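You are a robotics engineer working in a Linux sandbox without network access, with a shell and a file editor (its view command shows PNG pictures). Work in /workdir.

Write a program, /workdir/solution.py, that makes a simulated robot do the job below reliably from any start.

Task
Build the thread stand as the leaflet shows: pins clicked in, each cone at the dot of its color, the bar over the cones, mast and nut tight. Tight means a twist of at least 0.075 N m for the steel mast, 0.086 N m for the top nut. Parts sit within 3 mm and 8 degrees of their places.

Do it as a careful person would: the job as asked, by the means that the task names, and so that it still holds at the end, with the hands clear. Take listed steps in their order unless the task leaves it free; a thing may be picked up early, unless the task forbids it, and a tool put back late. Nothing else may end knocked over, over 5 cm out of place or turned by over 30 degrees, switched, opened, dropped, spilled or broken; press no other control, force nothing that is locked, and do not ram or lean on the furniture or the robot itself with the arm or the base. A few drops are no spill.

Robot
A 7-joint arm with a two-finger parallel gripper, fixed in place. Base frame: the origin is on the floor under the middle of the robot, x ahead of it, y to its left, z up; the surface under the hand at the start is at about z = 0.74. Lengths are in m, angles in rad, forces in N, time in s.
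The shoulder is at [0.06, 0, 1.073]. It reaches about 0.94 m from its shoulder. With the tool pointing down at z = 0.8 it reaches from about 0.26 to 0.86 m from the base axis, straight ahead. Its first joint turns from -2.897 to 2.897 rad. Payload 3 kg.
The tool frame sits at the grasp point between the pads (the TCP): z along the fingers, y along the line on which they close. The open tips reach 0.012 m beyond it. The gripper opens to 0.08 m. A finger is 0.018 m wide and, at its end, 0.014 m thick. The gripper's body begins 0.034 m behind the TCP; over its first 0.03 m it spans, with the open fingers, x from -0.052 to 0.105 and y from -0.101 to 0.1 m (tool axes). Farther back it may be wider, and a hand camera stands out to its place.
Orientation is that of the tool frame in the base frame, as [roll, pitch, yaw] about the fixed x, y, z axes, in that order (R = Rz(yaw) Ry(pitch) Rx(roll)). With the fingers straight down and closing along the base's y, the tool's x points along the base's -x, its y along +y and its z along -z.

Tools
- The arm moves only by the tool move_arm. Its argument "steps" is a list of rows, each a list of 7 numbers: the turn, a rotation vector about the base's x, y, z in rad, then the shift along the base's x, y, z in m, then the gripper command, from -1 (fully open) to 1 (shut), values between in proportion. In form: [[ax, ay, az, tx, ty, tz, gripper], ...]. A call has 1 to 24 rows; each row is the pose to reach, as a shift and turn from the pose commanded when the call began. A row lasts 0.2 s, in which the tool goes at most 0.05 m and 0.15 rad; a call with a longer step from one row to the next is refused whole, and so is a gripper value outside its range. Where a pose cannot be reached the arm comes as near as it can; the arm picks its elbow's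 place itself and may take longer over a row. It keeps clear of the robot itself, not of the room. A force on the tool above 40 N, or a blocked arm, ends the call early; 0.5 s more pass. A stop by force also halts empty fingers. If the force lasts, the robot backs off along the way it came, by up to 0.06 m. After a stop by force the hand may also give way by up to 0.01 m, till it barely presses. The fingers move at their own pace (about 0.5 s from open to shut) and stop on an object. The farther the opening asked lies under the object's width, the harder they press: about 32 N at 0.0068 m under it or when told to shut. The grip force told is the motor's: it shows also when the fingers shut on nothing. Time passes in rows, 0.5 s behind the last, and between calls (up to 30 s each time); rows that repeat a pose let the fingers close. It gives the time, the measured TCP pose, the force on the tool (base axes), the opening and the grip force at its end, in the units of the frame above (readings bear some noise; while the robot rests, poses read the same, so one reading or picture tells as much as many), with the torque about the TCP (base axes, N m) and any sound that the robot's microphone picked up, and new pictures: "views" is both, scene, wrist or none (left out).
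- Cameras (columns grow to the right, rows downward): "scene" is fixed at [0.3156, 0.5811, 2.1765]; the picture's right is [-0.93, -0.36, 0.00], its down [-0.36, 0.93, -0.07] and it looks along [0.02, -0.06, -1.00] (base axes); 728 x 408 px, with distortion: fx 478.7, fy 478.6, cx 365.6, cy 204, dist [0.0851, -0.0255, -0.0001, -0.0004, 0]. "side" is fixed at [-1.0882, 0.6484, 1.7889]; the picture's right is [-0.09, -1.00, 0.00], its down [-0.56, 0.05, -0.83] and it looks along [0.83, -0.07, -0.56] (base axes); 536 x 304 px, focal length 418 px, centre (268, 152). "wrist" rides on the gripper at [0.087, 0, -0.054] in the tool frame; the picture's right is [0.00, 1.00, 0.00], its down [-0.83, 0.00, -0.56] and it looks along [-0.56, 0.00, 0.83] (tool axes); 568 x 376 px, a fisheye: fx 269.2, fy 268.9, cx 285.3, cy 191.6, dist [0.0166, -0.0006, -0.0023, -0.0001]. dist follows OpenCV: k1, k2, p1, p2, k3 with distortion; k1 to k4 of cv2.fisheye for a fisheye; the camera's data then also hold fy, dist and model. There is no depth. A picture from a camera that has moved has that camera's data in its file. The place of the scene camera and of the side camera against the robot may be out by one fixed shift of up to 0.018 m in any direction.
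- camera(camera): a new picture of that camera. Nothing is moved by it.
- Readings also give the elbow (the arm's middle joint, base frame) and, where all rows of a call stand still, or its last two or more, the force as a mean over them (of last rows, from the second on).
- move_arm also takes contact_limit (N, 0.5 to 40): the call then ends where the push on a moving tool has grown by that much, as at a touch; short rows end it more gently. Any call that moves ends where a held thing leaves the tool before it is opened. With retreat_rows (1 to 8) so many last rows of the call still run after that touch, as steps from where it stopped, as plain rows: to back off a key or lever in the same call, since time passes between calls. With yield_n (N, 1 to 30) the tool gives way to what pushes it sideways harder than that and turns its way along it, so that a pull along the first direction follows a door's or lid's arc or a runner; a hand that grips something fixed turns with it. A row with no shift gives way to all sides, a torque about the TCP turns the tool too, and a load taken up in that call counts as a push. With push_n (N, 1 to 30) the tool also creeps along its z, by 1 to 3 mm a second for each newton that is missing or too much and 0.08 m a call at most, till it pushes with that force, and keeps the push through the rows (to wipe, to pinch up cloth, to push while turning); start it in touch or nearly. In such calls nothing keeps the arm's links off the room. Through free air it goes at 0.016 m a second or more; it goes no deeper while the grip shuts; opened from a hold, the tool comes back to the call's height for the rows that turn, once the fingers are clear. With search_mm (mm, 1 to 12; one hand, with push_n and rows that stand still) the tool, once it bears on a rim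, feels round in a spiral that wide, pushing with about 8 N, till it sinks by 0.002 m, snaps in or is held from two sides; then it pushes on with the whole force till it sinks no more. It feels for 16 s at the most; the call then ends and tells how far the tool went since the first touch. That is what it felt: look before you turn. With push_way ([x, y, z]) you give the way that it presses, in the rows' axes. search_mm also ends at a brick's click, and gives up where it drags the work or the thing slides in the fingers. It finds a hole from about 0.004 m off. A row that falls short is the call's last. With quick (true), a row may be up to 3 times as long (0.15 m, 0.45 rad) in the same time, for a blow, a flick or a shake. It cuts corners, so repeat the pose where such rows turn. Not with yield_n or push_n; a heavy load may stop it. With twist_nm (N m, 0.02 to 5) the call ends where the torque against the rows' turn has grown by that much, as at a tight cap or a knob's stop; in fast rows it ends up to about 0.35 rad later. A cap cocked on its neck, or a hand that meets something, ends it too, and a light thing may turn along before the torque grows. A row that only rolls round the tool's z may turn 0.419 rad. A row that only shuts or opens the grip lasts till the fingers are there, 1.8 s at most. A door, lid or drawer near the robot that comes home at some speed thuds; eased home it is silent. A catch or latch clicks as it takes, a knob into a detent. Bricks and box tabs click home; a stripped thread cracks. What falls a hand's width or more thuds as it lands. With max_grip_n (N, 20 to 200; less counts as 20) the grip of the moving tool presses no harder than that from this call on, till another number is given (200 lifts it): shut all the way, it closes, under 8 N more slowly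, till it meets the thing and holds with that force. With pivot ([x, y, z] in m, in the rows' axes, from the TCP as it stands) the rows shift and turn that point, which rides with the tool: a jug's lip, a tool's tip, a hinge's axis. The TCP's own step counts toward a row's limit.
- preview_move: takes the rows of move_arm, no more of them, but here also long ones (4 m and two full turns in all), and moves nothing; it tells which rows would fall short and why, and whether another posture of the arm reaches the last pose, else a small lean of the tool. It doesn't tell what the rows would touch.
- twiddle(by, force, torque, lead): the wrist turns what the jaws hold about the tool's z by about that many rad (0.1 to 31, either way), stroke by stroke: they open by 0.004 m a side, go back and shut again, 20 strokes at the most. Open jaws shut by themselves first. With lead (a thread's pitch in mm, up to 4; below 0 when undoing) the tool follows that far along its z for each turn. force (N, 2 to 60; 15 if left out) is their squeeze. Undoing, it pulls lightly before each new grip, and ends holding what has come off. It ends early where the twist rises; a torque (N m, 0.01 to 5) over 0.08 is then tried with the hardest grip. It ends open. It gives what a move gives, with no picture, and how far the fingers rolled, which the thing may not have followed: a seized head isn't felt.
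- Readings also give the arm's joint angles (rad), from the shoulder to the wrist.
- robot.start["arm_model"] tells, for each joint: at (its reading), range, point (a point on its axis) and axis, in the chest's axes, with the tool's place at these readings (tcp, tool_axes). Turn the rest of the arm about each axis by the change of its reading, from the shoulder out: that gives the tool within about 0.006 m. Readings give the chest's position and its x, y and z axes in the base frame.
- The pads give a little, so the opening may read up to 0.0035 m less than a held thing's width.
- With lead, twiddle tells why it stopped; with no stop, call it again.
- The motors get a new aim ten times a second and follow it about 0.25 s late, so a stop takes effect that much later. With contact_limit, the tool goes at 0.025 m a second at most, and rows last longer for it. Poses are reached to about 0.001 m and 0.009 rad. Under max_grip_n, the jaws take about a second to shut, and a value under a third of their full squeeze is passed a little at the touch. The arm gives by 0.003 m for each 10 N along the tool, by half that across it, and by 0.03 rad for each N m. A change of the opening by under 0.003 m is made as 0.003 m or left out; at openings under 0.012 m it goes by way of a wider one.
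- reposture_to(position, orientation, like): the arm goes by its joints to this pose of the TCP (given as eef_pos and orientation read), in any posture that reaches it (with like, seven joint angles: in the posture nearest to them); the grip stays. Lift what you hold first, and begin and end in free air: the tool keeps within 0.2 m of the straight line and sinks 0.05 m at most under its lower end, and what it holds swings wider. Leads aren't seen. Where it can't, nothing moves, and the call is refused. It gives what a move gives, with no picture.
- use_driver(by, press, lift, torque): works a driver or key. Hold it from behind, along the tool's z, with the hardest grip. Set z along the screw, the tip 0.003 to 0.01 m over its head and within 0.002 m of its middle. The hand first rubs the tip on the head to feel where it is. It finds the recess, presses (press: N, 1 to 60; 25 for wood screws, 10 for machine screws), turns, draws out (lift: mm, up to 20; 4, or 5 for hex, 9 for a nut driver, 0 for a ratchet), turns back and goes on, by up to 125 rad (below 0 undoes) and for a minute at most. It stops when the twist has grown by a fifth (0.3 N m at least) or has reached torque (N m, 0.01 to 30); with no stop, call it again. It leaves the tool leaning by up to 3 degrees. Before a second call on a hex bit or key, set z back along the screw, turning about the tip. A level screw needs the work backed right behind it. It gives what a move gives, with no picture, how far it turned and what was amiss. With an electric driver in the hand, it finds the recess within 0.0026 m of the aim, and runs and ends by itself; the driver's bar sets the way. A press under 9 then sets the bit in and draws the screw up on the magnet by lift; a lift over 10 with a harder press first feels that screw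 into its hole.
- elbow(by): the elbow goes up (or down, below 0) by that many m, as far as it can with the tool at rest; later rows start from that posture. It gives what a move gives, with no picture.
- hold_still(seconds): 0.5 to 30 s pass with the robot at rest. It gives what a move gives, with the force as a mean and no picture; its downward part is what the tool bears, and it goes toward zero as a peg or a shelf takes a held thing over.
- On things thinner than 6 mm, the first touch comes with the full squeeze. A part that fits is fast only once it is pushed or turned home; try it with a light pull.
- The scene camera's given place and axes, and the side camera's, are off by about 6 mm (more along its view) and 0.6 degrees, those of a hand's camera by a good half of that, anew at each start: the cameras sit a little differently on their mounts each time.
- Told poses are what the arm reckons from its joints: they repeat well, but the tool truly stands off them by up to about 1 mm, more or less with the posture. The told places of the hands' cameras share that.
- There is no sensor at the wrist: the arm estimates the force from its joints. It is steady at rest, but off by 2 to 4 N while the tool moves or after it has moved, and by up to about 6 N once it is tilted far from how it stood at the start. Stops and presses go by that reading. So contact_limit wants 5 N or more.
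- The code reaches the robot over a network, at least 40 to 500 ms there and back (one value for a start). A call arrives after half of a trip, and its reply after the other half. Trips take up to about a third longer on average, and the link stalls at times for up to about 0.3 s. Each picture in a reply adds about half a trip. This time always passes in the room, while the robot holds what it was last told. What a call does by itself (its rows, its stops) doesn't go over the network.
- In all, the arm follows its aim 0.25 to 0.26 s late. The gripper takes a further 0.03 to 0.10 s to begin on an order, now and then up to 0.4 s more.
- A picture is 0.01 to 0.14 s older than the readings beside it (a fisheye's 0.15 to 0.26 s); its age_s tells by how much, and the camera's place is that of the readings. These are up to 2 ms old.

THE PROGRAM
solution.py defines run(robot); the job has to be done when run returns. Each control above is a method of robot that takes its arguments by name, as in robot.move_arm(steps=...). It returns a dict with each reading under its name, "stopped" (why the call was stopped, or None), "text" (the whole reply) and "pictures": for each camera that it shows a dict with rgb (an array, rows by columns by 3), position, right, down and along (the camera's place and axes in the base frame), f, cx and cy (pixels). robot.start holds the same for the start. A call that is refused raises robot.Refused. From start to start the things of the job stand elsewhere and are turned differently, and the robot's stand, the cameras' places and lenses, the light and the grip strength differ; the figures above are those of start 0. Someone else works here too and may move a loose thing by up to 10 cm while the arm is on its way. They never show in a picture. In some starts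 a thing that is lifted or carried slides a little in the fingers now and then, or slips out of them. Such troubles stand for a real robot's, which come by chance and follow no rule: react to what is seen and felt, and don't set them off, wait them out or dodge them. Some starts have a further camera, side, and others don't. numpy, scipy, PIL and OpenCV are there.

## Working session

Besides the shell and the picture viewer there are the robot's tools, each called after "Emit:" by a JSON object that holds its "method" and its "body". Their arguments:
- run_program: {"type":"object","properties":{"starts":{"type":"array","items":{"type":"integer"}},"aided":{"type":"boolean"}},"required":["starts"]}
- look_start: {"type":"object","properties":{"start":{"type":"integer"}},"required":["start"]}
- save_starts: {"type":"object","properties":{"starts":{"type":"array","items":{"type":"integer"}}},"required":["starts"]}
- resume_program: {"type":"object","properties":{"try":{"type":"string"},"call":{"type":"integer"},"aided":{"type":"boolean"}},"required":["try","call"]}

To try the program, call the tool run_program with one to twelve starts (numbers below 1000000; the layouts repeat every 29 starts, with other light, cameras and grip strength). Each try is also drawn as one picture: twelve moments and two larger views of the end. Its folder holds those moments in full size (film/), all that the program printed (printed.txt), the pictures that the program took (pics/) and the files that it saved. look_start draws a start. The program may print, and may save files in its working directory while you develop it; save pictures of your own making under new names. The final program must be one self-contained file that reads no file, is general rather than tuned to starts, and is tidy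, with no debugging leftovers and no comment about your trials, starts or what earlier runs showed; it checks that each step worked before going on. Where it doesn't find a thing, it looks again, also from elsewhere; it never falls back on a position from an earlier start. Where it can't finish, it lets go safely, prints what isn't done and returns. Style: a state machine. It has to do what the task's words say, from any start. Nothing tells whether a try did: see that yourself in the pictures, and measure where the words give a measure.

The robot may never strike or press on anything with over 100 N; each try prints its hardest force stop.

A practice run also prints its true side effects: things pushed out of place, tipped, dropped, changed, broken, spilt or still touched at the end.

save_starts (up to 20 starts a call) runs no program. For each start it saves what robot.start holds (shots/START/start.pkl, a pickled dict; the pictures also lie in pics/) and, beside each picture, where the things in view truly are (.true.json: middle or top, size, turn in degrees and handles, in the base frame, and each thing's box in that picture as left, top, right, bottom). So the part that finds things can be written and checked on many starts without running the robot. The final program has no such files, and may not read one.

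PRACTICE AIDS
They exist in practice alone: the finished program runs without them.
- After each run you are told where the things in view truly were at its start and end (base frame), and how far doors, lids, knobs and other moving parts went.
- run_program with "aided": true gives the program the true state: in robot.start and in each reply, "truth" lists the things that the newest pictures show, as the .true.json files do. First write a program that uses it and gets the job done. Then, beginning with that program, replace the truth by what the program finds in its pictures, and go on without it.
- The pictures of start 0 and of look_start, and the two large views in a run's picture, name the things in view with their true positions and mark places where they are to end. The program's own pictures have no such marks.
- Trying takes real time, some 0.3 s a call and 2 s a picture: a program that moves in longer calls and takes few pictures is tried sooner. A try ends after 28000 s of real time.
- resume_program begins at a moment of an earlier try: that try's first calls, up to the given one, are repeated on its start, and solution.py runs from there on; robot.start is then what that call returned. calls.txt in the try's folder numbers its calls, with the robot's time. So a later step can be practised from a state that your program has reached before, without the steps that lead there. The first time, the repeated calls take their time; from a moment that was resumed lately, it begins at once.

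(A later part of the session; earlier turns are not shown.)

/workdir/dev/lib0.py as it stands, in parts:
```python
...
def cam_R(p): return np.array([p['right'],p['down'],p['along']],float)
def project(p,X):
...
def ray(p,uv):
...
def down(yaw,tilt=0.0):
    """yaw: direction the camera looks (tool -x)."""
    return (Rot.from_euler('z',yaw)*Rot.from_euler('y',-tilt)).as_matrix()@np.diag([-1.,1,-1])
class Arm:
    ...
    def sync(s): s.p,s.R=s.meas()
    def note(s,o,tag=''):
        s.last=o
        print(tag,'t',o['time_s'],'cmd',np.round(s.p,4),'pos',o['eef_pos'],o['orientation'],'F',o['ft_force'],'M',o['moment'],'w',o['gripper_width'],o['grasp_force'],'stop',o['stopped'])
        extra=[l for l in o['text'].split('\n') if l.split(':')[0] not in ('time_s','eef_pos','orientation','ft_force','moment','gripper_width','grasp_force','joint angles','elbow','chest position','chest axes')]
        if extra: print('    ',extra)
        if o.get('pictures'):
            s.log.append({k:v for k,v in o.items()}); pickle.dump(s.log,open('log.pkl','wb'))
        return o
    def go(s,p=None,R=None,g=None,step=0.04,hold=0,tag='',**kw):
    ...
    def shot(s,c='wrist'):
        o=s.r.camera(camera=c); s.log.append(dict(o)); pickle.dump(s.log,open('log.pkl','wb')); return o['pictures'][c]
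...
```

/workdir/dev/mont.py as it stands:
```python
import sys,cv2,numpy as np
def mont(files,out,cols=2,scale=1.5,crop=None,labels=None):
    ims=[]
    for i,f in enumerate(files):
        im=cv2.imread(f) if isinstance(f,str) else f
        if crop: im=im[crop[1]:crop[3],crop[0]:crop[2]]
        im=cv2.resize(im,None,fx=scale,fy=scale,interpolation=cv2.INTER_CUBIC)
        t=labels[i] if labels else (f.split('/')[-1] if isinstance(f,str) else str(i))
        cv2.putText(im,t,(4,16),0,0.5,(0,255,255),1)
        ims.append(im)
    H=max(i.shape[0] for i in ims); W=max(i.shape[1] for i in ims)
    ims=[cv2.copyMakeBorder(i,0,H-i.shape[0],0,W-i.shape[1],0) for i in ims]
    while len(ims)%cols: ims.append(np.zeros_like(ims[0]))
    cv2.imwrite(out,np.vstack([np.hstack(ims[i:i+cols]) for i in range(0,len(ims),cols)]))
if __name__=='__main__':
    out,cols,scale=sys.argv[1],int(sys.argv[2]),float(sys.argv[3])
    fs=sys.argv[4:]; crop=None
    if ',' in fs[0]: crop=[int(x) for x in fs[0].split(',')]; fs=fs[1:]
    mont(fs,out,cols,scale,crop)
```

View /workdir/v/a.png

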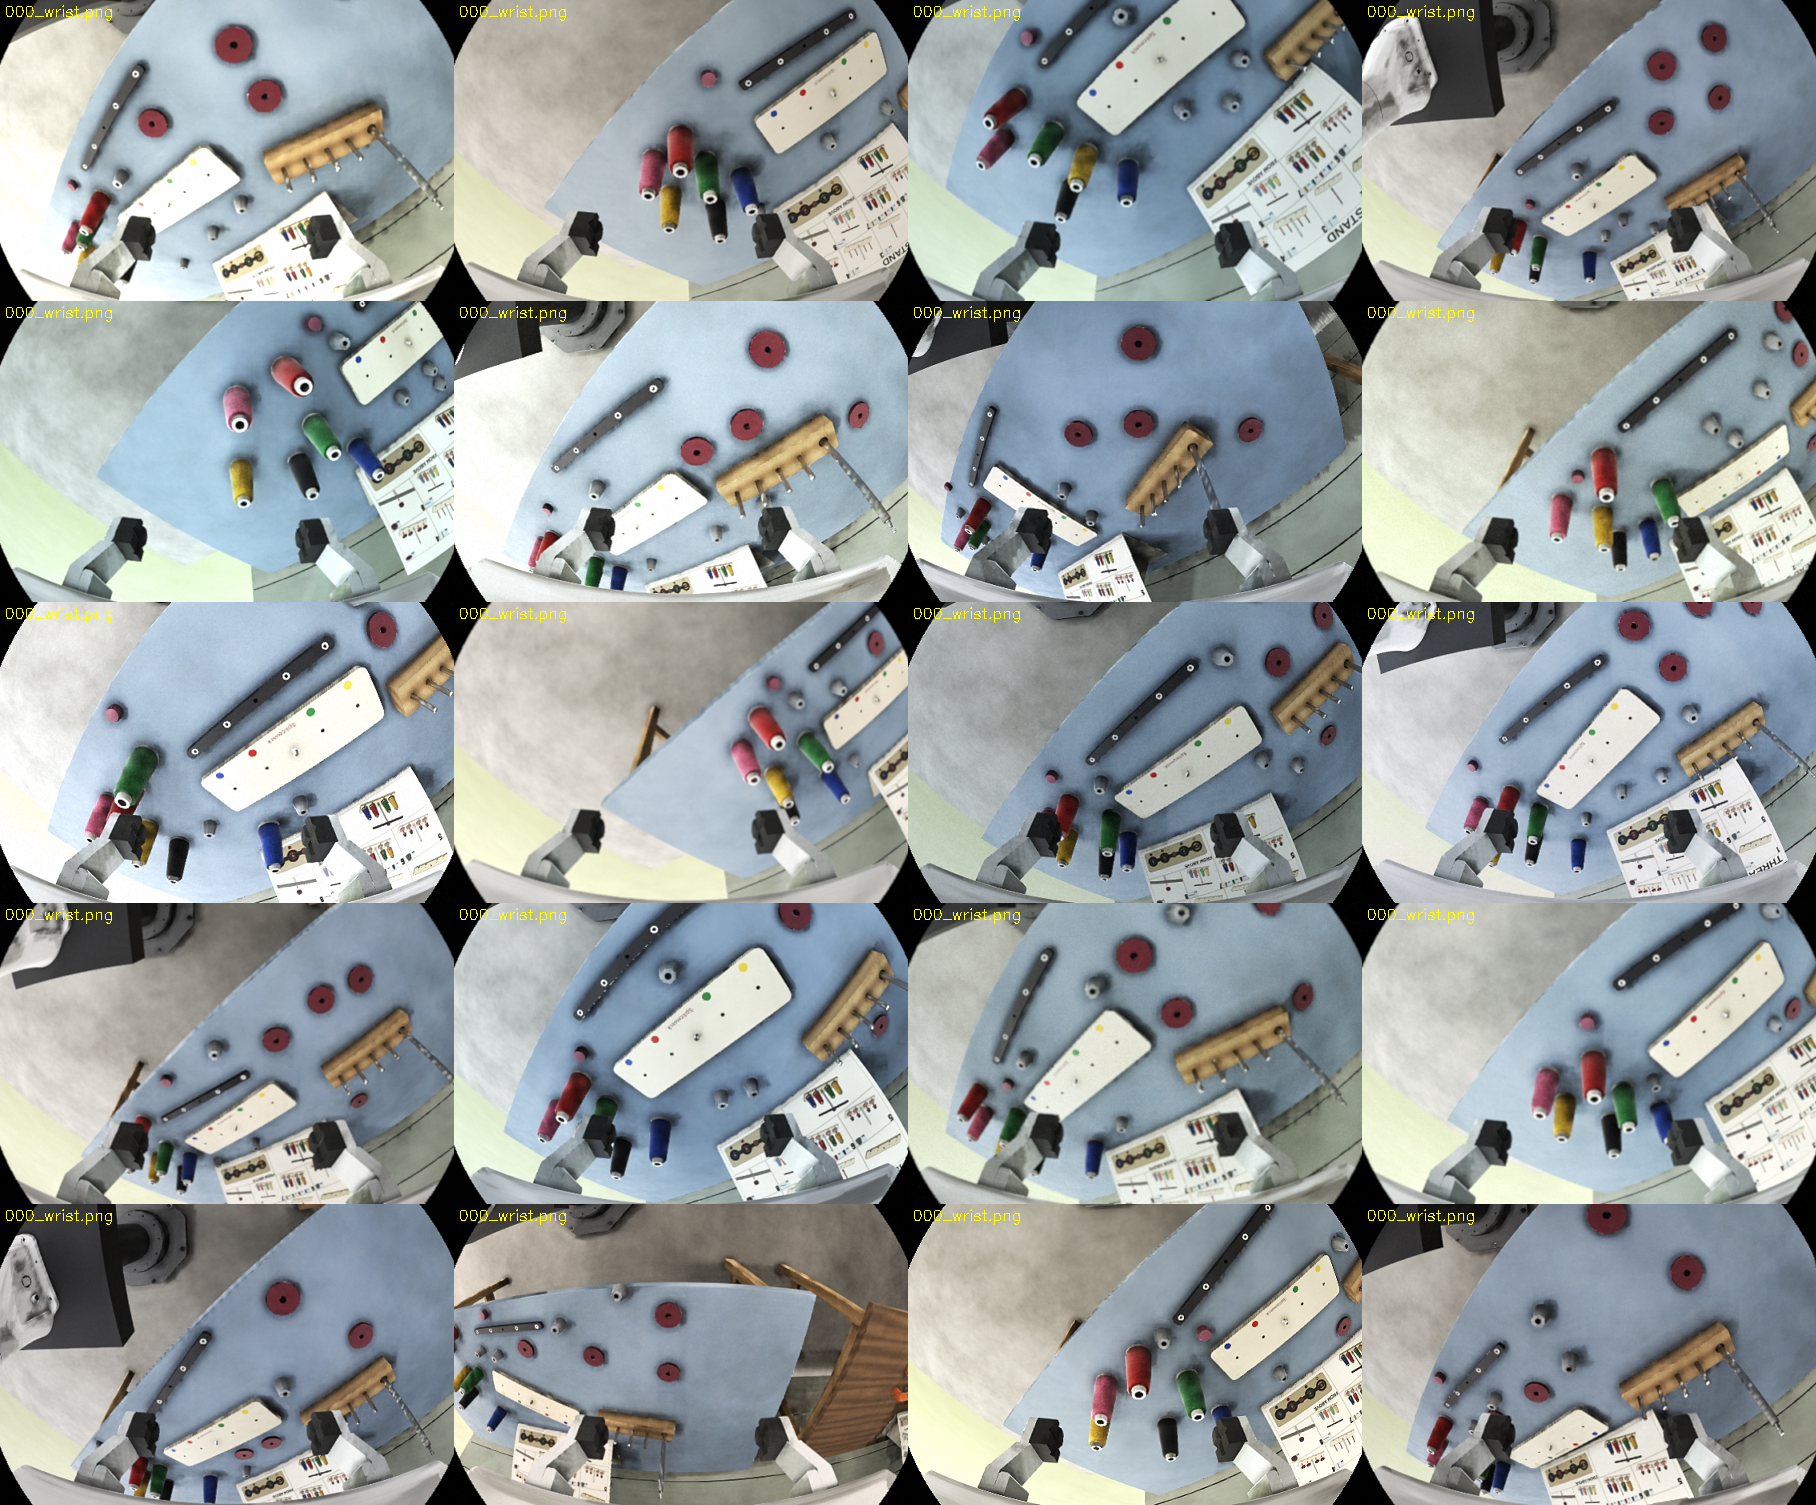

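```bash
cd /workdir && cat dev/lib0.py > solution.py && cat >> solution.py <<'E'
def run(robot):
    a=Arm(robot); a.note=lambda o,tag='':(setattr(a,'last',o), o.get('pictures') and (a.log.append(dict(o)),pickle.dump(a.log,open('log.pkl','wb'))),o['stopped'] and print(o['text']))
    B=np.array([0.347,0.417,0.754])
    def view(t,y,dz,back=0,tilt=0):
        y=np.radians(y); f=np.array([np.cos(y),np.sin(y),0])
        a.go(np.array(t)+[0,0,dz]-f*back,down(y,np.radians(tilt)),hold=2,views='wrist')
    view(B,45,0.2,-0.05); view(B,45,0.13); view(B,45,0.07); view(B,45,0.14,-0.1,-20); view(B,45,0.14,0.05,15)
    view(B,0,0.14); view(B,-45,0.16); view(B,90,0.14); view(B,135,0.16); view(B,180,0.15); view(B,225,0.15); view(B,225,0.08)
    a.go(B+[0,0,0.26]); a.go(R=down(np.radians(100)))
    K=np.array([0.176,0.66,0.831])
    view(K,30,0.19,-0.05); view(K,30,0.12,0.1,10); view(K+[0.04,-0.07,0],30,0.04,0.04); view(K+[0.04,-0.07,0],90,0.04,0.04); view(K,100,0.19,0.03)
    M=np.array([0.13,0.738,0.95])
    view(M,90,0.06,0.0); view(M,30,0.06,0.0); view(M,150,0.06,0.0); view(M,90,0.0,0.08,30)
    a.go([0.25,0.45,1.02],down(0.8))
    for t in ([0.204,0.412,0.772],[0.325,0.157,0.77],[0.536,0.288,0.853],[0.114,0.495,0.76],[0.197,0.297,0.76]):
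        az=np.degrees(np.arctan2(t[1],t[0]-0.06))
        a.go([t[0],t[1],0.95])
        for y in (-50,50): view(t,az+y,0.075,0)
        a.go([t[0],t[1],0.95])
E

```

```text
(no output)
```

Emit:
{"method": "run_program", "body": {"starts": [0]}}

```text
start 0: the program ran to its end; ended at 106 s after 44 calls; force stops 0; side effects: none; picture: runs/006_start0/film.png
truly, at the start (base frame, m): thread stand base middle [0.347, 0.417, 0.754], turned -45.0 degrees; felt pad middle [-0.074, 0.639, 0.744], turned -48.0 degrees; cone holder middle [0.05, 0.542, 0.756], turned 140.0 degrees; yellow thread cone middle [0.559, 0.147, 0.796], turned 98.0 degrees; felt pad middle [0.181, 0.844, 0.744], turned 111.0 degrees; cone holder middle [0.204, 0.412, 0.756], turned 162.0 degrees; green thread cone middle [0.536, 0.288, 0.796], turned 7.0 degrees; felt pad middle [0.383, 0.526, 0.744], turned -90.0 degrees; cone holder middle [0.526, 0.39, 0.756], turned 87.0 degrees; red thread cone middle [0.434, 0.167, 0.796], turned -24.0 degrees; felt pad middle [0.114, 0.495, 0.744], turned 24.0 degrees; cone holder middle [0.384, 0.24, 0.756], turned 45.0 degrees; blue thread cone middle [0.707, 0.393, 0.796], turned 124.0 degrees; thread guide bar middle [0.197, 0.297, 0.745], turned 128.0 degrees; spool pin middle [0.218, 0.592, 0.788], turned -60.0 degrees; spool pin middle [0.197, 0.628, 0.788], turned -60.0 degrees
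truly, at the end (base frame, m): thread stand base middle [0.347, 0.417, 0.754], turned -45.0 degrees; felt pad middle [-0.074, 0.639, 0.744], turned -48.0 degrees; cone holder middle [0.05, 0.542, 0.756], turned 140.0 degrees; yellow thread cone middle [0.559, 0.147, 0.796], turned 98.0 degrees; felt pad middle [0.181, 0.844, 0.744], turned 111.0 degrees; cone holder middle [0.204, 0.412, 0.756], turned 162.0 degrees; green thread cone middle [0.536, 0.288, 0.796], turned 7.0 degrees; felt pad middle [0.383, 0.526, 0.744], turned -90.0 degrees; cone holder middle [0.526, 0.39, 0.756], turned 87.0 degrees; red thread cone middle [0.434, 0.167, 0.796], turned -24.0 degrees; felt pad middle [0.114, 0.495, 0.744], turned 24.0 degrees; cone holder middle [0.384, 0.24, 0.756], turned 45.0 degrees; blue thread cone middle [0.707, 0.393, 0.796], turned 124.0 degrees; thread guide bar middle [0.197, 0.297, 0.745], turned 128.0 degrees; spool pin middle [0.218, 0.592, 0.788], turned -60.0 degrees; spool pin middle [0.197, 0.628, 0.788], turned -60.0 degrees
```

```bash
cd /workdir && cat > dev/calib0.py <<'E'
import sys; sys.path.insert(0,'dev')
from lib0 import *; from mont import mont
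from scipy.optimize import least_squares
L=pickle.load(open('runs/006_start0/log.pkl','rb'))
P=[o['pictures']['wrist'] for o in L]
def rect(p,c,yaw,z,hx,hy,res):
    xs=np.arange(-hx,hx+1e-9,res); ys=np.arange(hy,-hy-1e-9,-res); X,Y=np.meshgrid(xs,ys)
    W=np.stack([c[0]+X*np.cos(yaw)-Y*np.sin(yaw),c[1]+X*np.sin(yaw)+Y*np.cos(yaw),np.full_like(X,z)],-1)
    uv=project(p,W).astype(np.float32)
    return cv2.remap(p['rgb'],uv[...,0],uv[...,1],cv2.INTER_CUBIC),W
c=np.array([0.347,0.417]); yaw=np.radians(-45)
guess=[(x,0) for x in (-.13,-.057,.057,.13)]+[(x,-0.04) for x in (-.13,-.057,.057,.13)]
obs=[]
for i,p in enumerate(P[:12]):
    for j,(x,y) in enumerate(guess):
        cc=c+[x*np.cos(yaw)-y*np.sin(yaw),x*np.sin(yaw)+y*np.cos(yaw)]
        im,W=rect(p,cc,yaw,0.754,0.018,0.018,0.0003)
        m=im.astype(float).min(2); bg=np.percentile(m,70)
        n,lab,st,ce=cv2.connectedComponentsWithStats((m<bg*0.65).astype(np.uint8))
        for k in range(1,n):
            s=st[k]
            if s[0]>0 and s[1]>0 and s[0]+s[2]<121 and s[1]+s[3]<121 and s[4]>100 and 0.8<s[2]/s[3]<1.25:
                X=W[lab==k].mean(0); obs.append((i,j,project(p,X),2*np.sqrt(s[4]/np.pi)*0.3))
def fix(p,x):
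    q=dict(p); R=cam_R(p)
    q['position']=np.array(p['position'])+x[:3]@R
    R2=Rot.from_rotvec(x[3:6]).as_matrix()@R
    q['right'],q['down'],q['along']=R2
    if len(x)>6: q['f']=p['f']*(1+x[6]); q['fy']=p['fy']*(1+x[6])
    return q
def res(x,nk):
    Q=[fix(p,x[:nk]) for p in P[:12]]; X=x[8:].reshape(8,2)
    return np.concatenate([project(Q[i],[*X[j],x[7]])-uv for i,j,uv,_ in obs])
x0=np.r_[np.zeros(7),0.754,np.ravel([c+[x*np.cos(yaw)-y*np.sin(yaw),x*np.sin(yaw)+y*np.cos(yaw)] for x,y in guess])]
for nk in (7,6):
    r=least_squares(res,x0,args=(nk,),loss='soft_l1',f_scale=0.5,x_scale=0.001)
    print(len(obs),'rms',np.sqrt(np.mean(r.fun**2)),np.round(r.x[:3]*1e3,2),np.round(np.degrees(r.x[3:6]),3),r.x[6:8])
    X=r.x[8:].reshape(8,2)-c; print(X.mean(0), np.round(X@np.array([[np.cos(yaw),-np.sin(yaw)],[np.sin(yaw),np.cos(yaw)]])*1e3,2).tolist())
for i in range(12):
    k=[n for n,o in enumerate(obs) if o[0]==i]; e=r.fun.reshape(-1,2)[k]; print(i,len(k),np.round(e.mean(0),2),np.round(e.std(0),2))
print([round(np.mean([o[3] for o in obs if o[1]==j]),2) for j in range(8)])
np.save('dev/cal0.npy',r.x[:6])
pickle.dump([fix(p,r.x[:6]) for p in P],open('dev/P6.pkl','wb'))
for o in L[:4]:
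    p=o['pictures']['wrist']; R=Rot.from_euler('xyz',o['orientation']).as_matrix()
    print((p['position']-o['eef_pos'])@R, (cam_R(p)@R).round(4).tolist(), p['position'])
mont([p['rgb'][...,::-1].copy() for p in P[12:21]],'v/a.png',3,1.1)
E
python3 dev/calib0.py
```

```text
90 rms 0.23604442401604647 [-0.95 -4.35  2.25] [-0.371  0.506  0.355] [0.00994128 0.75236921]
[-0.01518199 -0.01361742] [[-124.83, -0.74], [-55.54, -0.63], [53.44, -0.54], [122.49, -0.42], [-124.95, -40.37], [-55.62, -40.29], [53.52, -40.1], [122.64, -39.82]]
90 rms 0.27177976573143897 [-0.97 -4.34  3.31] [-0.267  0.503  0.36 ] [0.1725284  0.75288361]
[-0.0152562  -0.01368052] [[-125.4, -0.81], [-55.69, -0.65], [53.58, -0.55], [123.01, -0.43], [-125.52, -40.62], [-55.74, -40.41], [53.66, -40.21], [123.18, -40.01]]
0 8 [-0.03  0.92] [0.18 0.07]
1 8 [-0.08 -0.05] [0.07 0.04]
2 8 [ 0.15 -0.05] [0.15 0.1 ]
3 8 [-0.01 -0.07] [0.12 0.1 ]
4 8 [ 0.24 -0.09] [0.06 0.13]
5 7 [-0.22 -0.16] [0.09 0.1 ]
6 6 [-0.    0.03] [0.04 0.12]
7 7 [-0.22  0.14] [0.11 0.18]
8 6 [ 0.08 -0.2 ] [0.12 0.1 ]
9 8 [ 0.02 -0.2 ] [0.11 0.1 ]
10 8 [ 0.07 -0.16] [0.11 0.12]
11 8 [-0.05  0.39] [0.09 0.25]
[np.float64(7.12), np.float64(7.07), np.float64(6.97), np.float64(6.94), np.float64(14.19), np.float64(14.17), np.float64(14.16), np.float64(13.83)]
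[ 0.08563045  0.00084925 -0.05440142] [[-0.0014, 1.0001, -0.0018], [-0.8267, -0.0022, -0.5625], [-0.5626, 0.0006, 0.8268]] [0.3207 0.3922 1.0086]
[ 0.0856304   0.00113209 -0.05440187] [[-0.0019, 1.0, -0.0022], [-0.8267, -0.0028, -0.5626], [-0.5626, 0.0007, 0.8267]] [0.2854 0.357  0.9389]
[ 0.08555975  0.00088749 -0.05479964] [[-0.0015, 1.0001, -0.0005], [-0.8267, -0.0016, -0.5628], [-0.5627, -0.0004, 0.8266]] [0.2857 0.3577 0.8785]
[ 0.08550924  0.00097727 -0.05420521] [[-0.0012, 1.0, -0.0025], [-0.826, -0.0023, -0.5636], [-0.5636, 0.0013, 0.826]] [0.3733 0.4439 0.9747]
```

View /workdir/v/a.png

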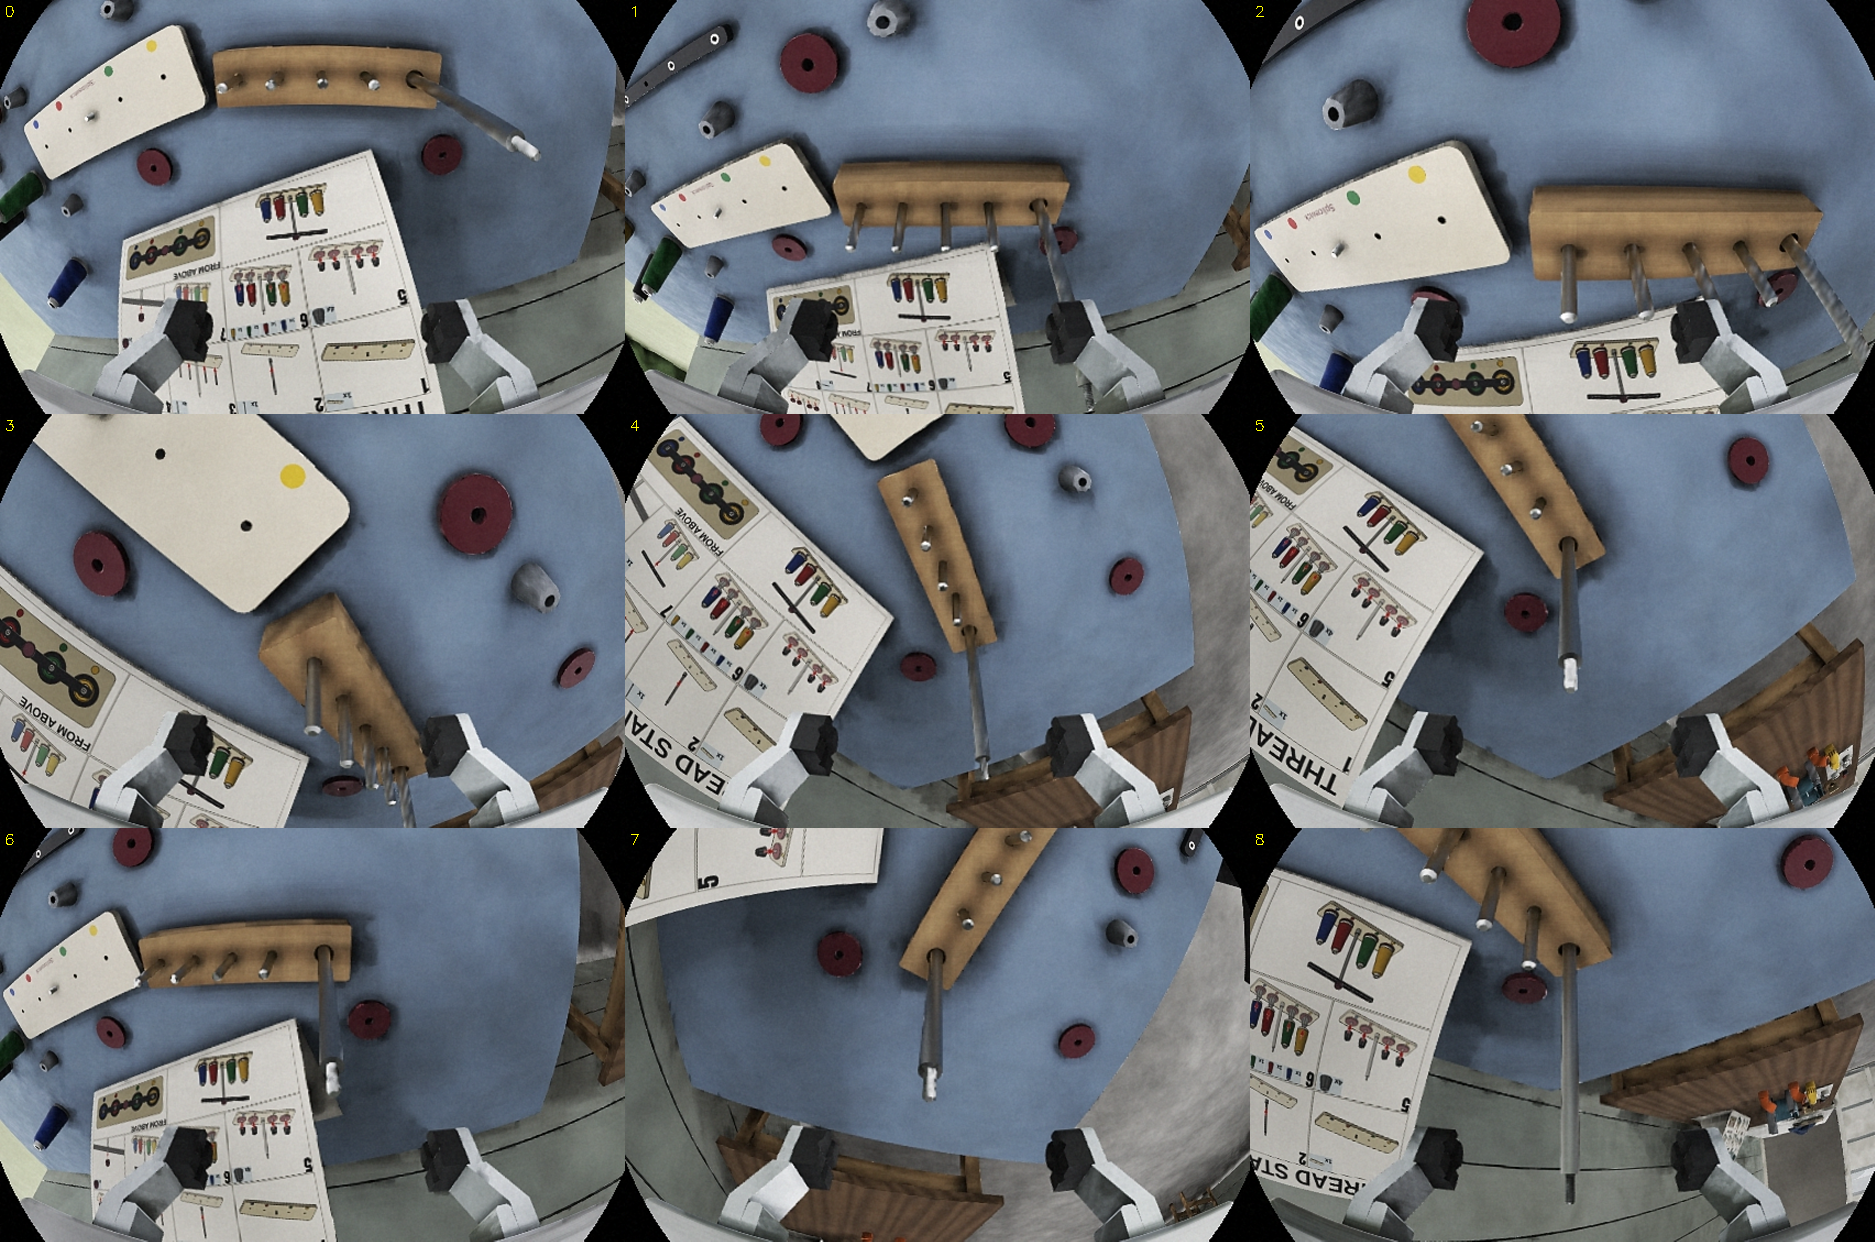

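```bash
cd /workdir && cat > dev/meas.py <<'E'
import sys; sys.path.insert(0,'dev')
from lib0 import *; from mont import mont
P=pickle.load(open('dev/P6.pkl','rb'))
def tri(obs):
    A=np.zeros((3,3)); b=np.zeros(3)
    for i,uv in obs:
        d=ray(P[i],np.array(uv,float)); M=np.eye(3)-np.outer(d,d); A+=M; b+=M@P[i]['position']
    X=np.linalg.solve(A,b); return X,[np.round(project(P[i],X)-uv,1).tolist() for i,uv in obs]
def m(k,x,y): return (12+k,[(x-625*(k%3))/1.1,(y-414*(k//3))/1.1])
if __name__=='__main__':
  print('tip',tri([m(5,1571,688),m(6,333,1093),m(7,931,1097),m(8,1570,1202)]))
  print('shoulder',tri([m(5,1570,660),m(7,930,1066),m(8,1570,1172)]))
  print('masthole',tri([m(5,1568,545),m(6,323,953),m(7,935,957),m(8,1569,950),m(0,415,79),m(2,1790,241)]))
  print('pin0',tri([m(0,222,89),m(1,849,245),m(2,1568,317),m(3,313,730),m(4,907,501)]))
  print('pin1',tri([m(0,271,83),m(1,895,246),m(2,1646,314),m(3,346,763),m(4,925,544)]))
  print('pin2',tri([m(0,322,84),m(1,946,246),m(4,942,585),m(5,1507,469),m(8,1485,922)]))
  print('pin3',tri([m(0,374,85),m(1,993,246),m(2,1772,301),m(4,957,622),m(5,1536,513),m(8,1530,964)]))
  print('c0',tri([m(0,213,55),m(1,835,180),m(2,1530,209),m(3,328,622),m(4,935,459)]))
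  print('c1',tri([m(0,217,107),m(1,840,228),m(2,1535,281),m(3,260,655),m(4,879,482)]))
  print('c2',tri([m(0,441,52),m(1,1070,182),m(2,1823,213),m(4,997,639),m(5,1604,551),m(8,1611,953)]))
  print('c3',tri([m(0,434,106),m(1,1060,226),m(4,954,653),m(5,1553,578),m(7,901,966)]))
  ims=[]
  for i in range(21,31):
    t=[[0.204,0.412,0.772],[0.325,0.157,0.756],[0.536,0.288,0.853],[0.114,0.495,0.748],[0.197,0.297,0.75]][(i-21)//2]
    u,v=project(P[i],t).astype(int); print(i,u-60,v-70)
    ims.append(P[i]['rgb'][v-70:v+50,u-60:u+60,::-1].copy())
  for i in (2,11):
    u,v=project(P[i],[0.346,0.4175,0.755]).astype(int); print(i,u-60,v-70)
    ims.append(P[i]['rgb'][v-70:v+50,u-60:u+60,::-1].copy())
  mont(ims,'v/a.png',4,4)
E
python3 dev/meas.py
```

```text
tip (array([0.12733057, 0.74493032, 0.96777064]), [[-0.4, -1.1], [-0.1, -0.7], [-1.2, 0.5], [0.2, 0.7]])
shoulder (array([0.12785496, 0.74524378, 0.94818327]), [[-0.8, -1.3], [-0.1, 2.3], [-0.6, -0.5]])
masthole (array([0.12729518, 0.74627448, 0.77238117]), [[0.2, -0.2], [1.2, 0.0], [0.5, -0.5], [0.2, -0.3], [0.0, -0.6], [-0.8, 1.7]])
pin0 (array([0.21782277, 0.59242996, 0.82592814]), [[-0.2, -2.0], [0.8, 2.1], [0.7, -1.1], [-0.9, -1.3], [-0.8, -0.1]])
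pin1 (array([0.19647112, 0.62789429, 0.8260192 ]), [[-0.9, 0.1], [0.8, 1.5], [-0.5, -0.6], [0.8, -1.6], [0.3, 0.5]])
pin2 (array([0.1754209 , 0.6653253 , 0.82417138]), [[0.7, -1.2], [0.2, 0.6], [-0.2, 0.3], [-0.7, 0.1], [-0.6, -1.3]])
pin3 (array([0.1537347 , 0.70106541, 0.82622659]), [[0.0, -1.2], [1.9, 1.4], [-0.5, -0.5], [0.1, -0.3], [-0.6, -0.3], [-1.1, -0.8]])
c0 (array([0.20541648, 0.55842984, 0.76863136]), [[1.3, -2.4], [-1.0, 1.9], [1.5, 2.5], [5.3, -5.3], [-4.0, 0.8]])
c1 (array([0.25286204, 0.58467041, 0.77729132]), [[-1.0, -2.0], [2.9, -0.9], [-0.8, 0.7], [-1.3, 2.5], [-1.3, -1.7]])
c2 (array([0.08930601, 0.75287794, 0.7717055 ]), [[-0.7, 0.9], [-1.0, -0.2], [-0.5, -0.8], [-0.4, -0.0], [1.2, 0.1], [1.0, 1.7]])
c3 (array([0.13871371, 0.78135252, 0.77712765]), [[1.4, 1.0], [-4.1, 0.3], [0.3, 0.5], [3.7, -0.1], [-1.2, -0.6]])
21 226 127
22 227 127
23 227 115
24 227 113
25 227 127
26 228 126
27 228 116
28 227 114
29 227 117
30 227 116
2 228 132
11 227 123
```

View /workdir/v/a.png

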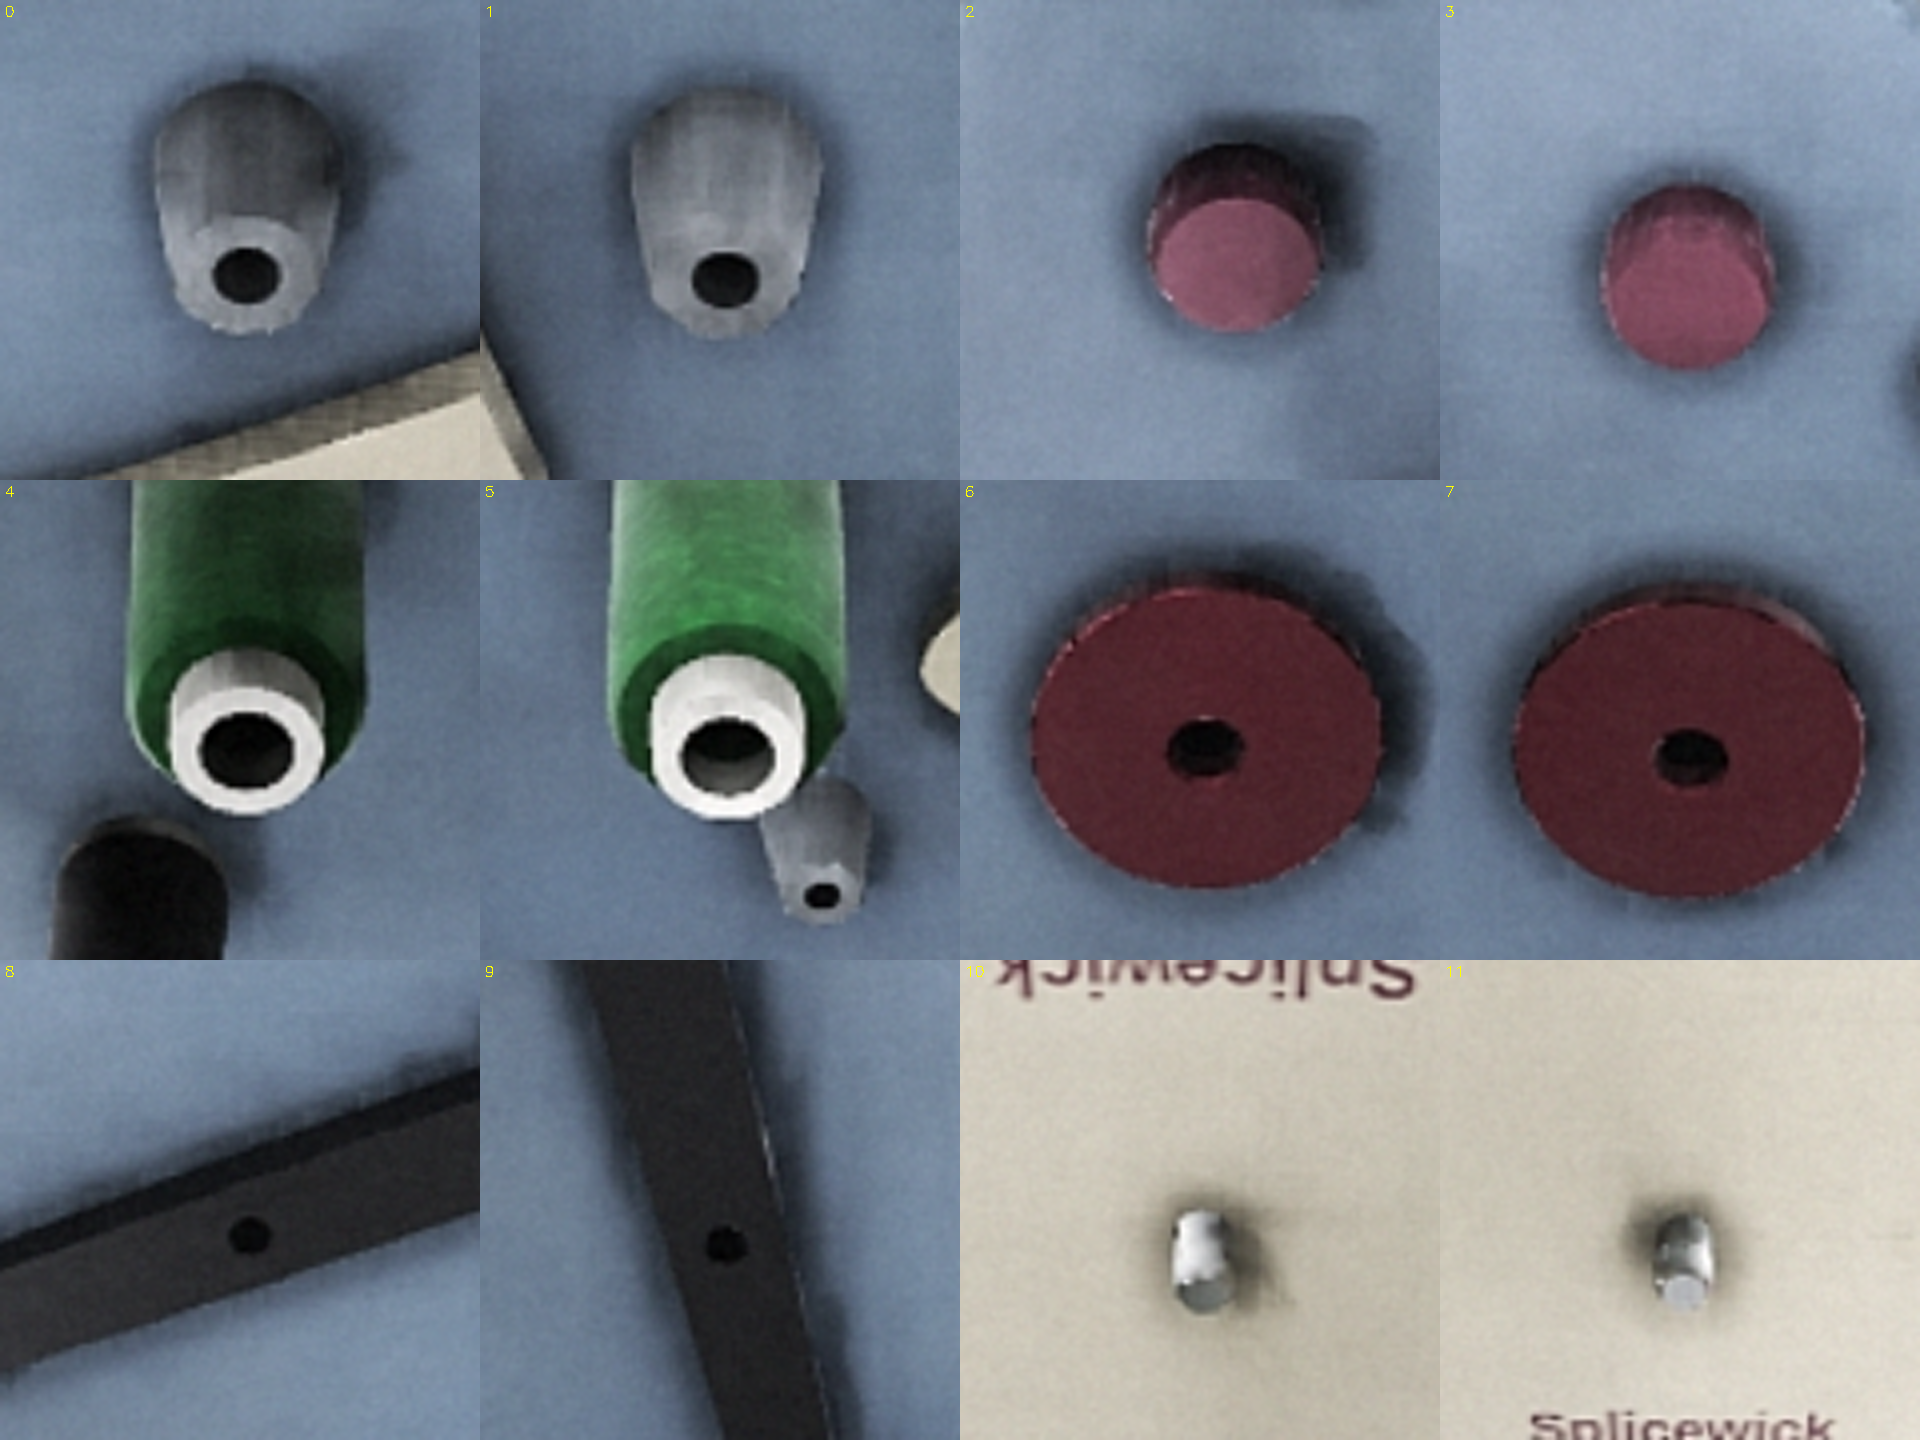

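```bash
cd /workdir && cat > dev/meas2.py <<'E'
from meas import *
org={21:(226,127),22:(227,127),23:(227,115),24:(227,113),25:(227,127),26:(228,126),27:(228,116),28:(227,114),29:(227,117),30:(227,116),2:(228,132),11:(227,123)}
order=[21,22,23,24,25,26,27,28,29,30,2,11]
def q(k,x,y):
    i=order[k]; return (i,[org[i][0]+(x-480*(k%4)+0.5)/4-0.5,org[i][1]+(y-480*(k//4)+0.5)/4-0.5])
def show(n,a,b,ws):
    X,e=tri([a,b]); p=P[a[0]]; d=np.linalg.norm(X-p['position'])
    print(n,X.round(4),e,[round(w/4/269*d*1e3,1) for w in ws])
show('holder',q(0,246,275),q(1,725,279),[68,152,188*1.17])
show('nut',q(2,1237,265),q(3,1690,303),[162,175])
show('cone',q(4,246,750),q(5,728,756),[94,154,240*1.07])
show('pad',q(6,1206,746),q(7,1691,757),[76,350])
show('bar',q(8,250,1235),q(9,726,1244),[42])
show('stud',q(10,1205,1292),q(11,1684,1292),[48,60])
E
cd dev && sed -i "s#dev/P6.pkl#/workdir/dev/P6.pkl#" meas.py && python3 meas2.py
```

```text
holder [0.2036 0.4122 0.7701] [[0.0, -0.1], [-0.1, -0.0]] [np.float64(9.7), np.float64(21.7), np.float64(31.4)]
nut [0.3251 0.1623 0.7534] [[-0.4, -0.3], [-0.4, 0.4]] [np.float64(24.9), np.float64(26.9)]
cone [0.5352 0.2885 0.8509] [[-0.1, -0.1], [-0.1, 0.1]] [np.float64(13.4), np.float64(21.9), np.float64(36.5)]
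pad [0.1127 0.4946 0.7451] [[-0.1, -0.1], [-0.1, 0.1]] [np.float64(11.5), np.float64(53.1)]
bar [0.1962 0.2976 0.7484] [[-0.1, -0.2], [-0.2, 0.1]] [np.float64(6.3)]
stud [0.3458 0.4173 0.7662] [[-0.2, 0.0], [-0.2, 0.0]] [np.float64(6.1), np.float64(7.7)]
```

```bash
cd /workdir && cat >> dev/lib0.py <<'E'
def _note(s,o,tag=''):
    s.last=o
    extra=[l for l in o['text'].split('\n') if l.split(':')[0] not in ('time_s','eef_pos','orientation','ft_force','moment','gripper_width','grasp_force','joint angles','elbow','chest position','chest axes','pictures',"joints allow a turn about the tool's z of")]
    s.n=getattr(s,'n',0)+1
    if tag or o['stopped'] or any('mean force' not in e for e in extra):
        print(s.n,tag,'t',o['time_s'],'pos',o['eef_pos'],o['orientation'],'F',o['ft_force'],'M',o['moment'],'w',o['gripper_width'],o['grasp_force'],'stop',o['stopped'],extra)
    if o.get('pictures'):
        s.log.append({k:v for k,v in o.items()}); pickle.dump(s.log,open('log.pkl','wb'))
    return o
Arm.note=_note
def wg(w): return 1-w/0.04
E
cat dev/lib0.py > solution.py && cat >> solution.py <<'E'
def run(robot):
    a=Arm(robot); M=np.array([0.1275,0.7453]); S=np.array([0.346,0.4173]); R=down(np.radians(85))
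    a.go([*M,1.02],R,g=wg(0.04))
    a.go([*M,0.99],hold=2,views='wrist')
    a.go([*M,0.941],contact_limit=8,tag='down',views='wrist')
    a.go(g=1,hold=4,tag='shut',views='wrist')
    a.go([*M,1.0],step=0.02,hold=2,tag='lift',views='wrist')
    a.go([*M,1.05]); a.go([*S,1.05],down(np.radians(55)))
    a.go([*S,0.975],hold=2,tag='over',views='wrist')
    a.go([*S,0.94],contact_limit=6,tag='touch',views='wrist')
    a.go(push_n=10,search_mm=4,hold=3,tag='search',views='wrist')
    a.go(R=down(np.radians(55-90)),push_n=6,tag='turn',views='wrist')
    for i in range(3):
        o=a.note(robot.twiddle(by=31,force=15,torque=0.15,lead=1.25),'tw'); a.sync()
        a.shot()
    a.g=wg(0.04); a.go(a.p+[0,0,0.06],hold=2,views='wrist',tag='up')
E
cat > dev/show.sh <<'E'
#!/bin/bash
# usage: show.sh run cols scale [crop] ; montage of all wrist pics but the first
r=$(ls -d runs/$1_*); python3 dev/mont.py v/a.png $2 $3 $4 $(ls $r/pics/*wrist.png | tail -n +2)
E
chmod +x dev/show.sh
```

```text
(no output)
```

Emit:
{"method": "run_program", "body": {"starts": [0]}}

```text
start 0: the program ran to its end; ended at 138 s after 18 calls; force stops 0; side effects: none; picture: runs/007_start0/film.png
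truly, at the start (base frame, m): thread stand base middle [0.347, 0.417, 0.754], turned -45.0 degrees; felt pad middle [-0.074, 0.639, 0.744], turned -48.0 degrees; cone holder middle [0.05, 0.542, 0.756], turned 140.0 degrees; yellow thread cone middle [0.559, 0.147, 0.796], turned 98.0 degrees; felt pad middle [0.181, 0.844, 0.744], turned 111.0 degrees; cone holder middle [0.204, 0.412, 0.756], turned 162.0 degrees; green thread cone middle [0.536, 0.288, 0.796], turned 7.0 degrees; felt pad middle [0.383, 0.526, 0.744], turned -90.0 degrees; cone holder middle [0.526, 0.39, 0.756], turned 87.0 degrees; red thread cone middle [0.434, 0.167, 0.796], turned -24.0 degrees; felt pad middle [0.114, 0.495, 0.744], turned 24.0 degrees; cone holder middle [0.384, 0.24, 0.756], turned 45.0 degrees; blue thread cone middle [0.707, 0.393, 0.796], turned 124.0 degrees; thread guide bar middle [0.197, 0.297, 0.745], turned 128.0 degrees; spool pin middle [0.218, 0.592, 0.788], turned -60.0 degrees; spool pin middle [0.197, 0.628, 0.788], turned -60.0 degrees
truly, at the end (base frame, m): thread stand base middle [0.346, 0.416, 0.754], turned -45.0 degrees; felt pad middle [-0.074, 0.639, 0.744], turned -48.0 degrees; cone holder middle [0.05, 0.542, 0.756], turned 140.0 degrees; yellow thread cone middle [0.559, 0.147, 0.796], turned 98.0 degrees; felt pad middle [0.181, 0.844, 0.744], turned 111.0 degrees; cone holder middle [0.204, 0.412, 0.756], turned 162.0 degrees; green thread cone middle [0.536, 0.288, 0.796], turned 7.0 degrees; felt pad middle [0.383, 0.526, 0.744], turned -90.0 degrees; cone holder middle [0.526, 0.39, 0.756], turned 87.0 degrees; red thread cone middle [0.434, 0.167, 0.796], turned -24.0 degrees; felt pad middle [0.114, 0.495, 0.744], turned 24.0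 degrees; cone holder middle [0.384, 0.24, 0.756], turned 45.0 degrees; blue thread cone middle [0.707, 0.393, 0.796], turned 124.0 degrees; thread guide bar middle [0.197, 0.297, 0.745], turned 128.0 degrees; spool pin middle [0.218, 0.592, 0.788], turned -60.0 degrees; spool pin middle [0.197, 0.628, 0.788], turned -60.0 degrees
453, 0.9413] [3.138, 0.002, -1.656] F [-0.5, -1.8, 0.9] M [0.08, -0.05, 0.14] w 0.0118 32.3 stop None ['mean force: [-0.57, -1.92, 0.51]']
5 lift t 9.9 pos [0.1275, 0.7453, 1.0001] [3.138, 0.002, -1.656] F [-1.1, -2.2, -0.9] M [0.21, -0.17, 0.16] w 0.0118 32.2 stop None ['mean force: [-0.99, -1.97, -1.19]']
8 over t 15.1 pos [0.3459, 0.417, 0.9745] [3.14, 0.004, -2.18] F [-2.1, -1.1, -1.8] M [0.1, -0.14, 0.0] w 0.0118 31.8 stop None ['mean force: [-1.98, -0.83, -2.04]']
9 touch t 16.8 pos [0.3461, 0.4173, 0.9547] [3.14, 0.004, -2.18] F [-0.4, -1.6, 1.2] M [0.05, -0.01, 0.1] w 0.0118 32.1 stop stopped in row 1: the force on the tool changed by as much as was asked; the commanded pose now lies on the row's line, as far along as the tool got ["stopped in row 1: the force on the tool changed by as much as was asked; the commanded pose now lies on the row's line, as far along as the tool got"]
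10 search t 22.4 pos [0.3458, 0.4164, 0.9546] [3.141, 0.007, -2.18] F [-1.3, 0.5, 0.0] M [-0.21, -0.08, 0.16] w 0.0118 31.6 stop stopped in row 4: it sank and bears again, or is held from two sides; the commanded pose is now the measured one ['mean force: [-1.17, -1.8, 6.6]', 'the tool went since the first touch: [-0.0002, -0.0009, 0.0]', 'stopped in row 4: it sank and bears again, or is held from two sides; the commanded pose is now the measured one']
11 turn t 25.4 pos [0.346, 0.4167, 0.9543] [3.14, 0.005, 2.532] F [-1.8, -0.5, 4.3] M [-0.04, -0.05, 0.09] w 0.0118 32.1 stop None []
12 tw t 91.9 pos [0.3459, 0.4166, 0.9508] [-3.135, 0.011, 2.522] F [-1.5, -1.1, 0.3] M [0.17, -0.1, 0.13] w 0.0198 0.1 stop None ['mean force: [-1.46, -1.04, 0.37]', 'fingers rolled: 18.85', 'strokes: 7']
13 tw t 125.2 pos [0.3486, 0.4167, 0.9495] [-3.137, -0.004, -3.085] F [-0.1, 0.2, 0.1] M [-0.06, -0.02, 0.16] w 0.0198 0.0 stop the twist at the wrist rose to the torque asked for ['mean force: [-0.07, 0.23, 0.1]', 'fingers rolled: 5.603', 'strokes: 4', 'stopped: the twist at the wrist rose to the torque asked for']
14 tw t 136.8 pos [0.3483, 0.4159, 0.9495] [-3.14, -0.004, 2.895] F [-1.4, 0.1, -1.0] M [-0.07, -0.16, 0.1] w 0.0208 0.1 stop the twist at the wrist rose to the torque asked for ['mean force: [-1.36, 0.15, -0.98]', 'fingers rolled: 0.035', 'strokes: 2', 'stopped: the twist at the wrist rose to the torque asked for']
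15 up t 138.2 pos [0.3482, 0.4155, 1.0098] [-3.14, -0.002, 2.895] F [-1.8, 0.3, -1.0] M [-0.12, -0.16, 0.11] w 0.04 0.1 stop None ['mean force: [-1.92, 0.01, -0.6]']
```

```bash
cd /workdir && head -3 runs/007_start0/printed.txt; dev/show.sh 007 6 1.3 164,0,404,376
```

```text
3 down t 6.5 pos [0.1272, 0.7454, 0.9402] [3.138, 0.002, -1.656] F [-0.8, -1.6, -0.3] M [0.04, -0.09, 0.19] w 0.04 0.0 stop None []
4 shut t 8.3 pos [0.1272, 0.7453, 0.9413] [3.138, 0.002, -1.656] F [-0.5, -1.8, 0.9] M [0.08, -0.05, 0.14] w 0.0118 32.3 stop None ['mean force: [-0.57, -1.92, 0.51]']
5 lift t 9.9 pos [0.1275, 0.7453, 1.0001] [3.138, 0.002, -1.656] F [-1.1, -2.2, -0.9] M [0.21, -0.17, 0.16] w 0.0118 32.2 stop None ['mean force: [-0.99, -1.97, -1.19]']
```

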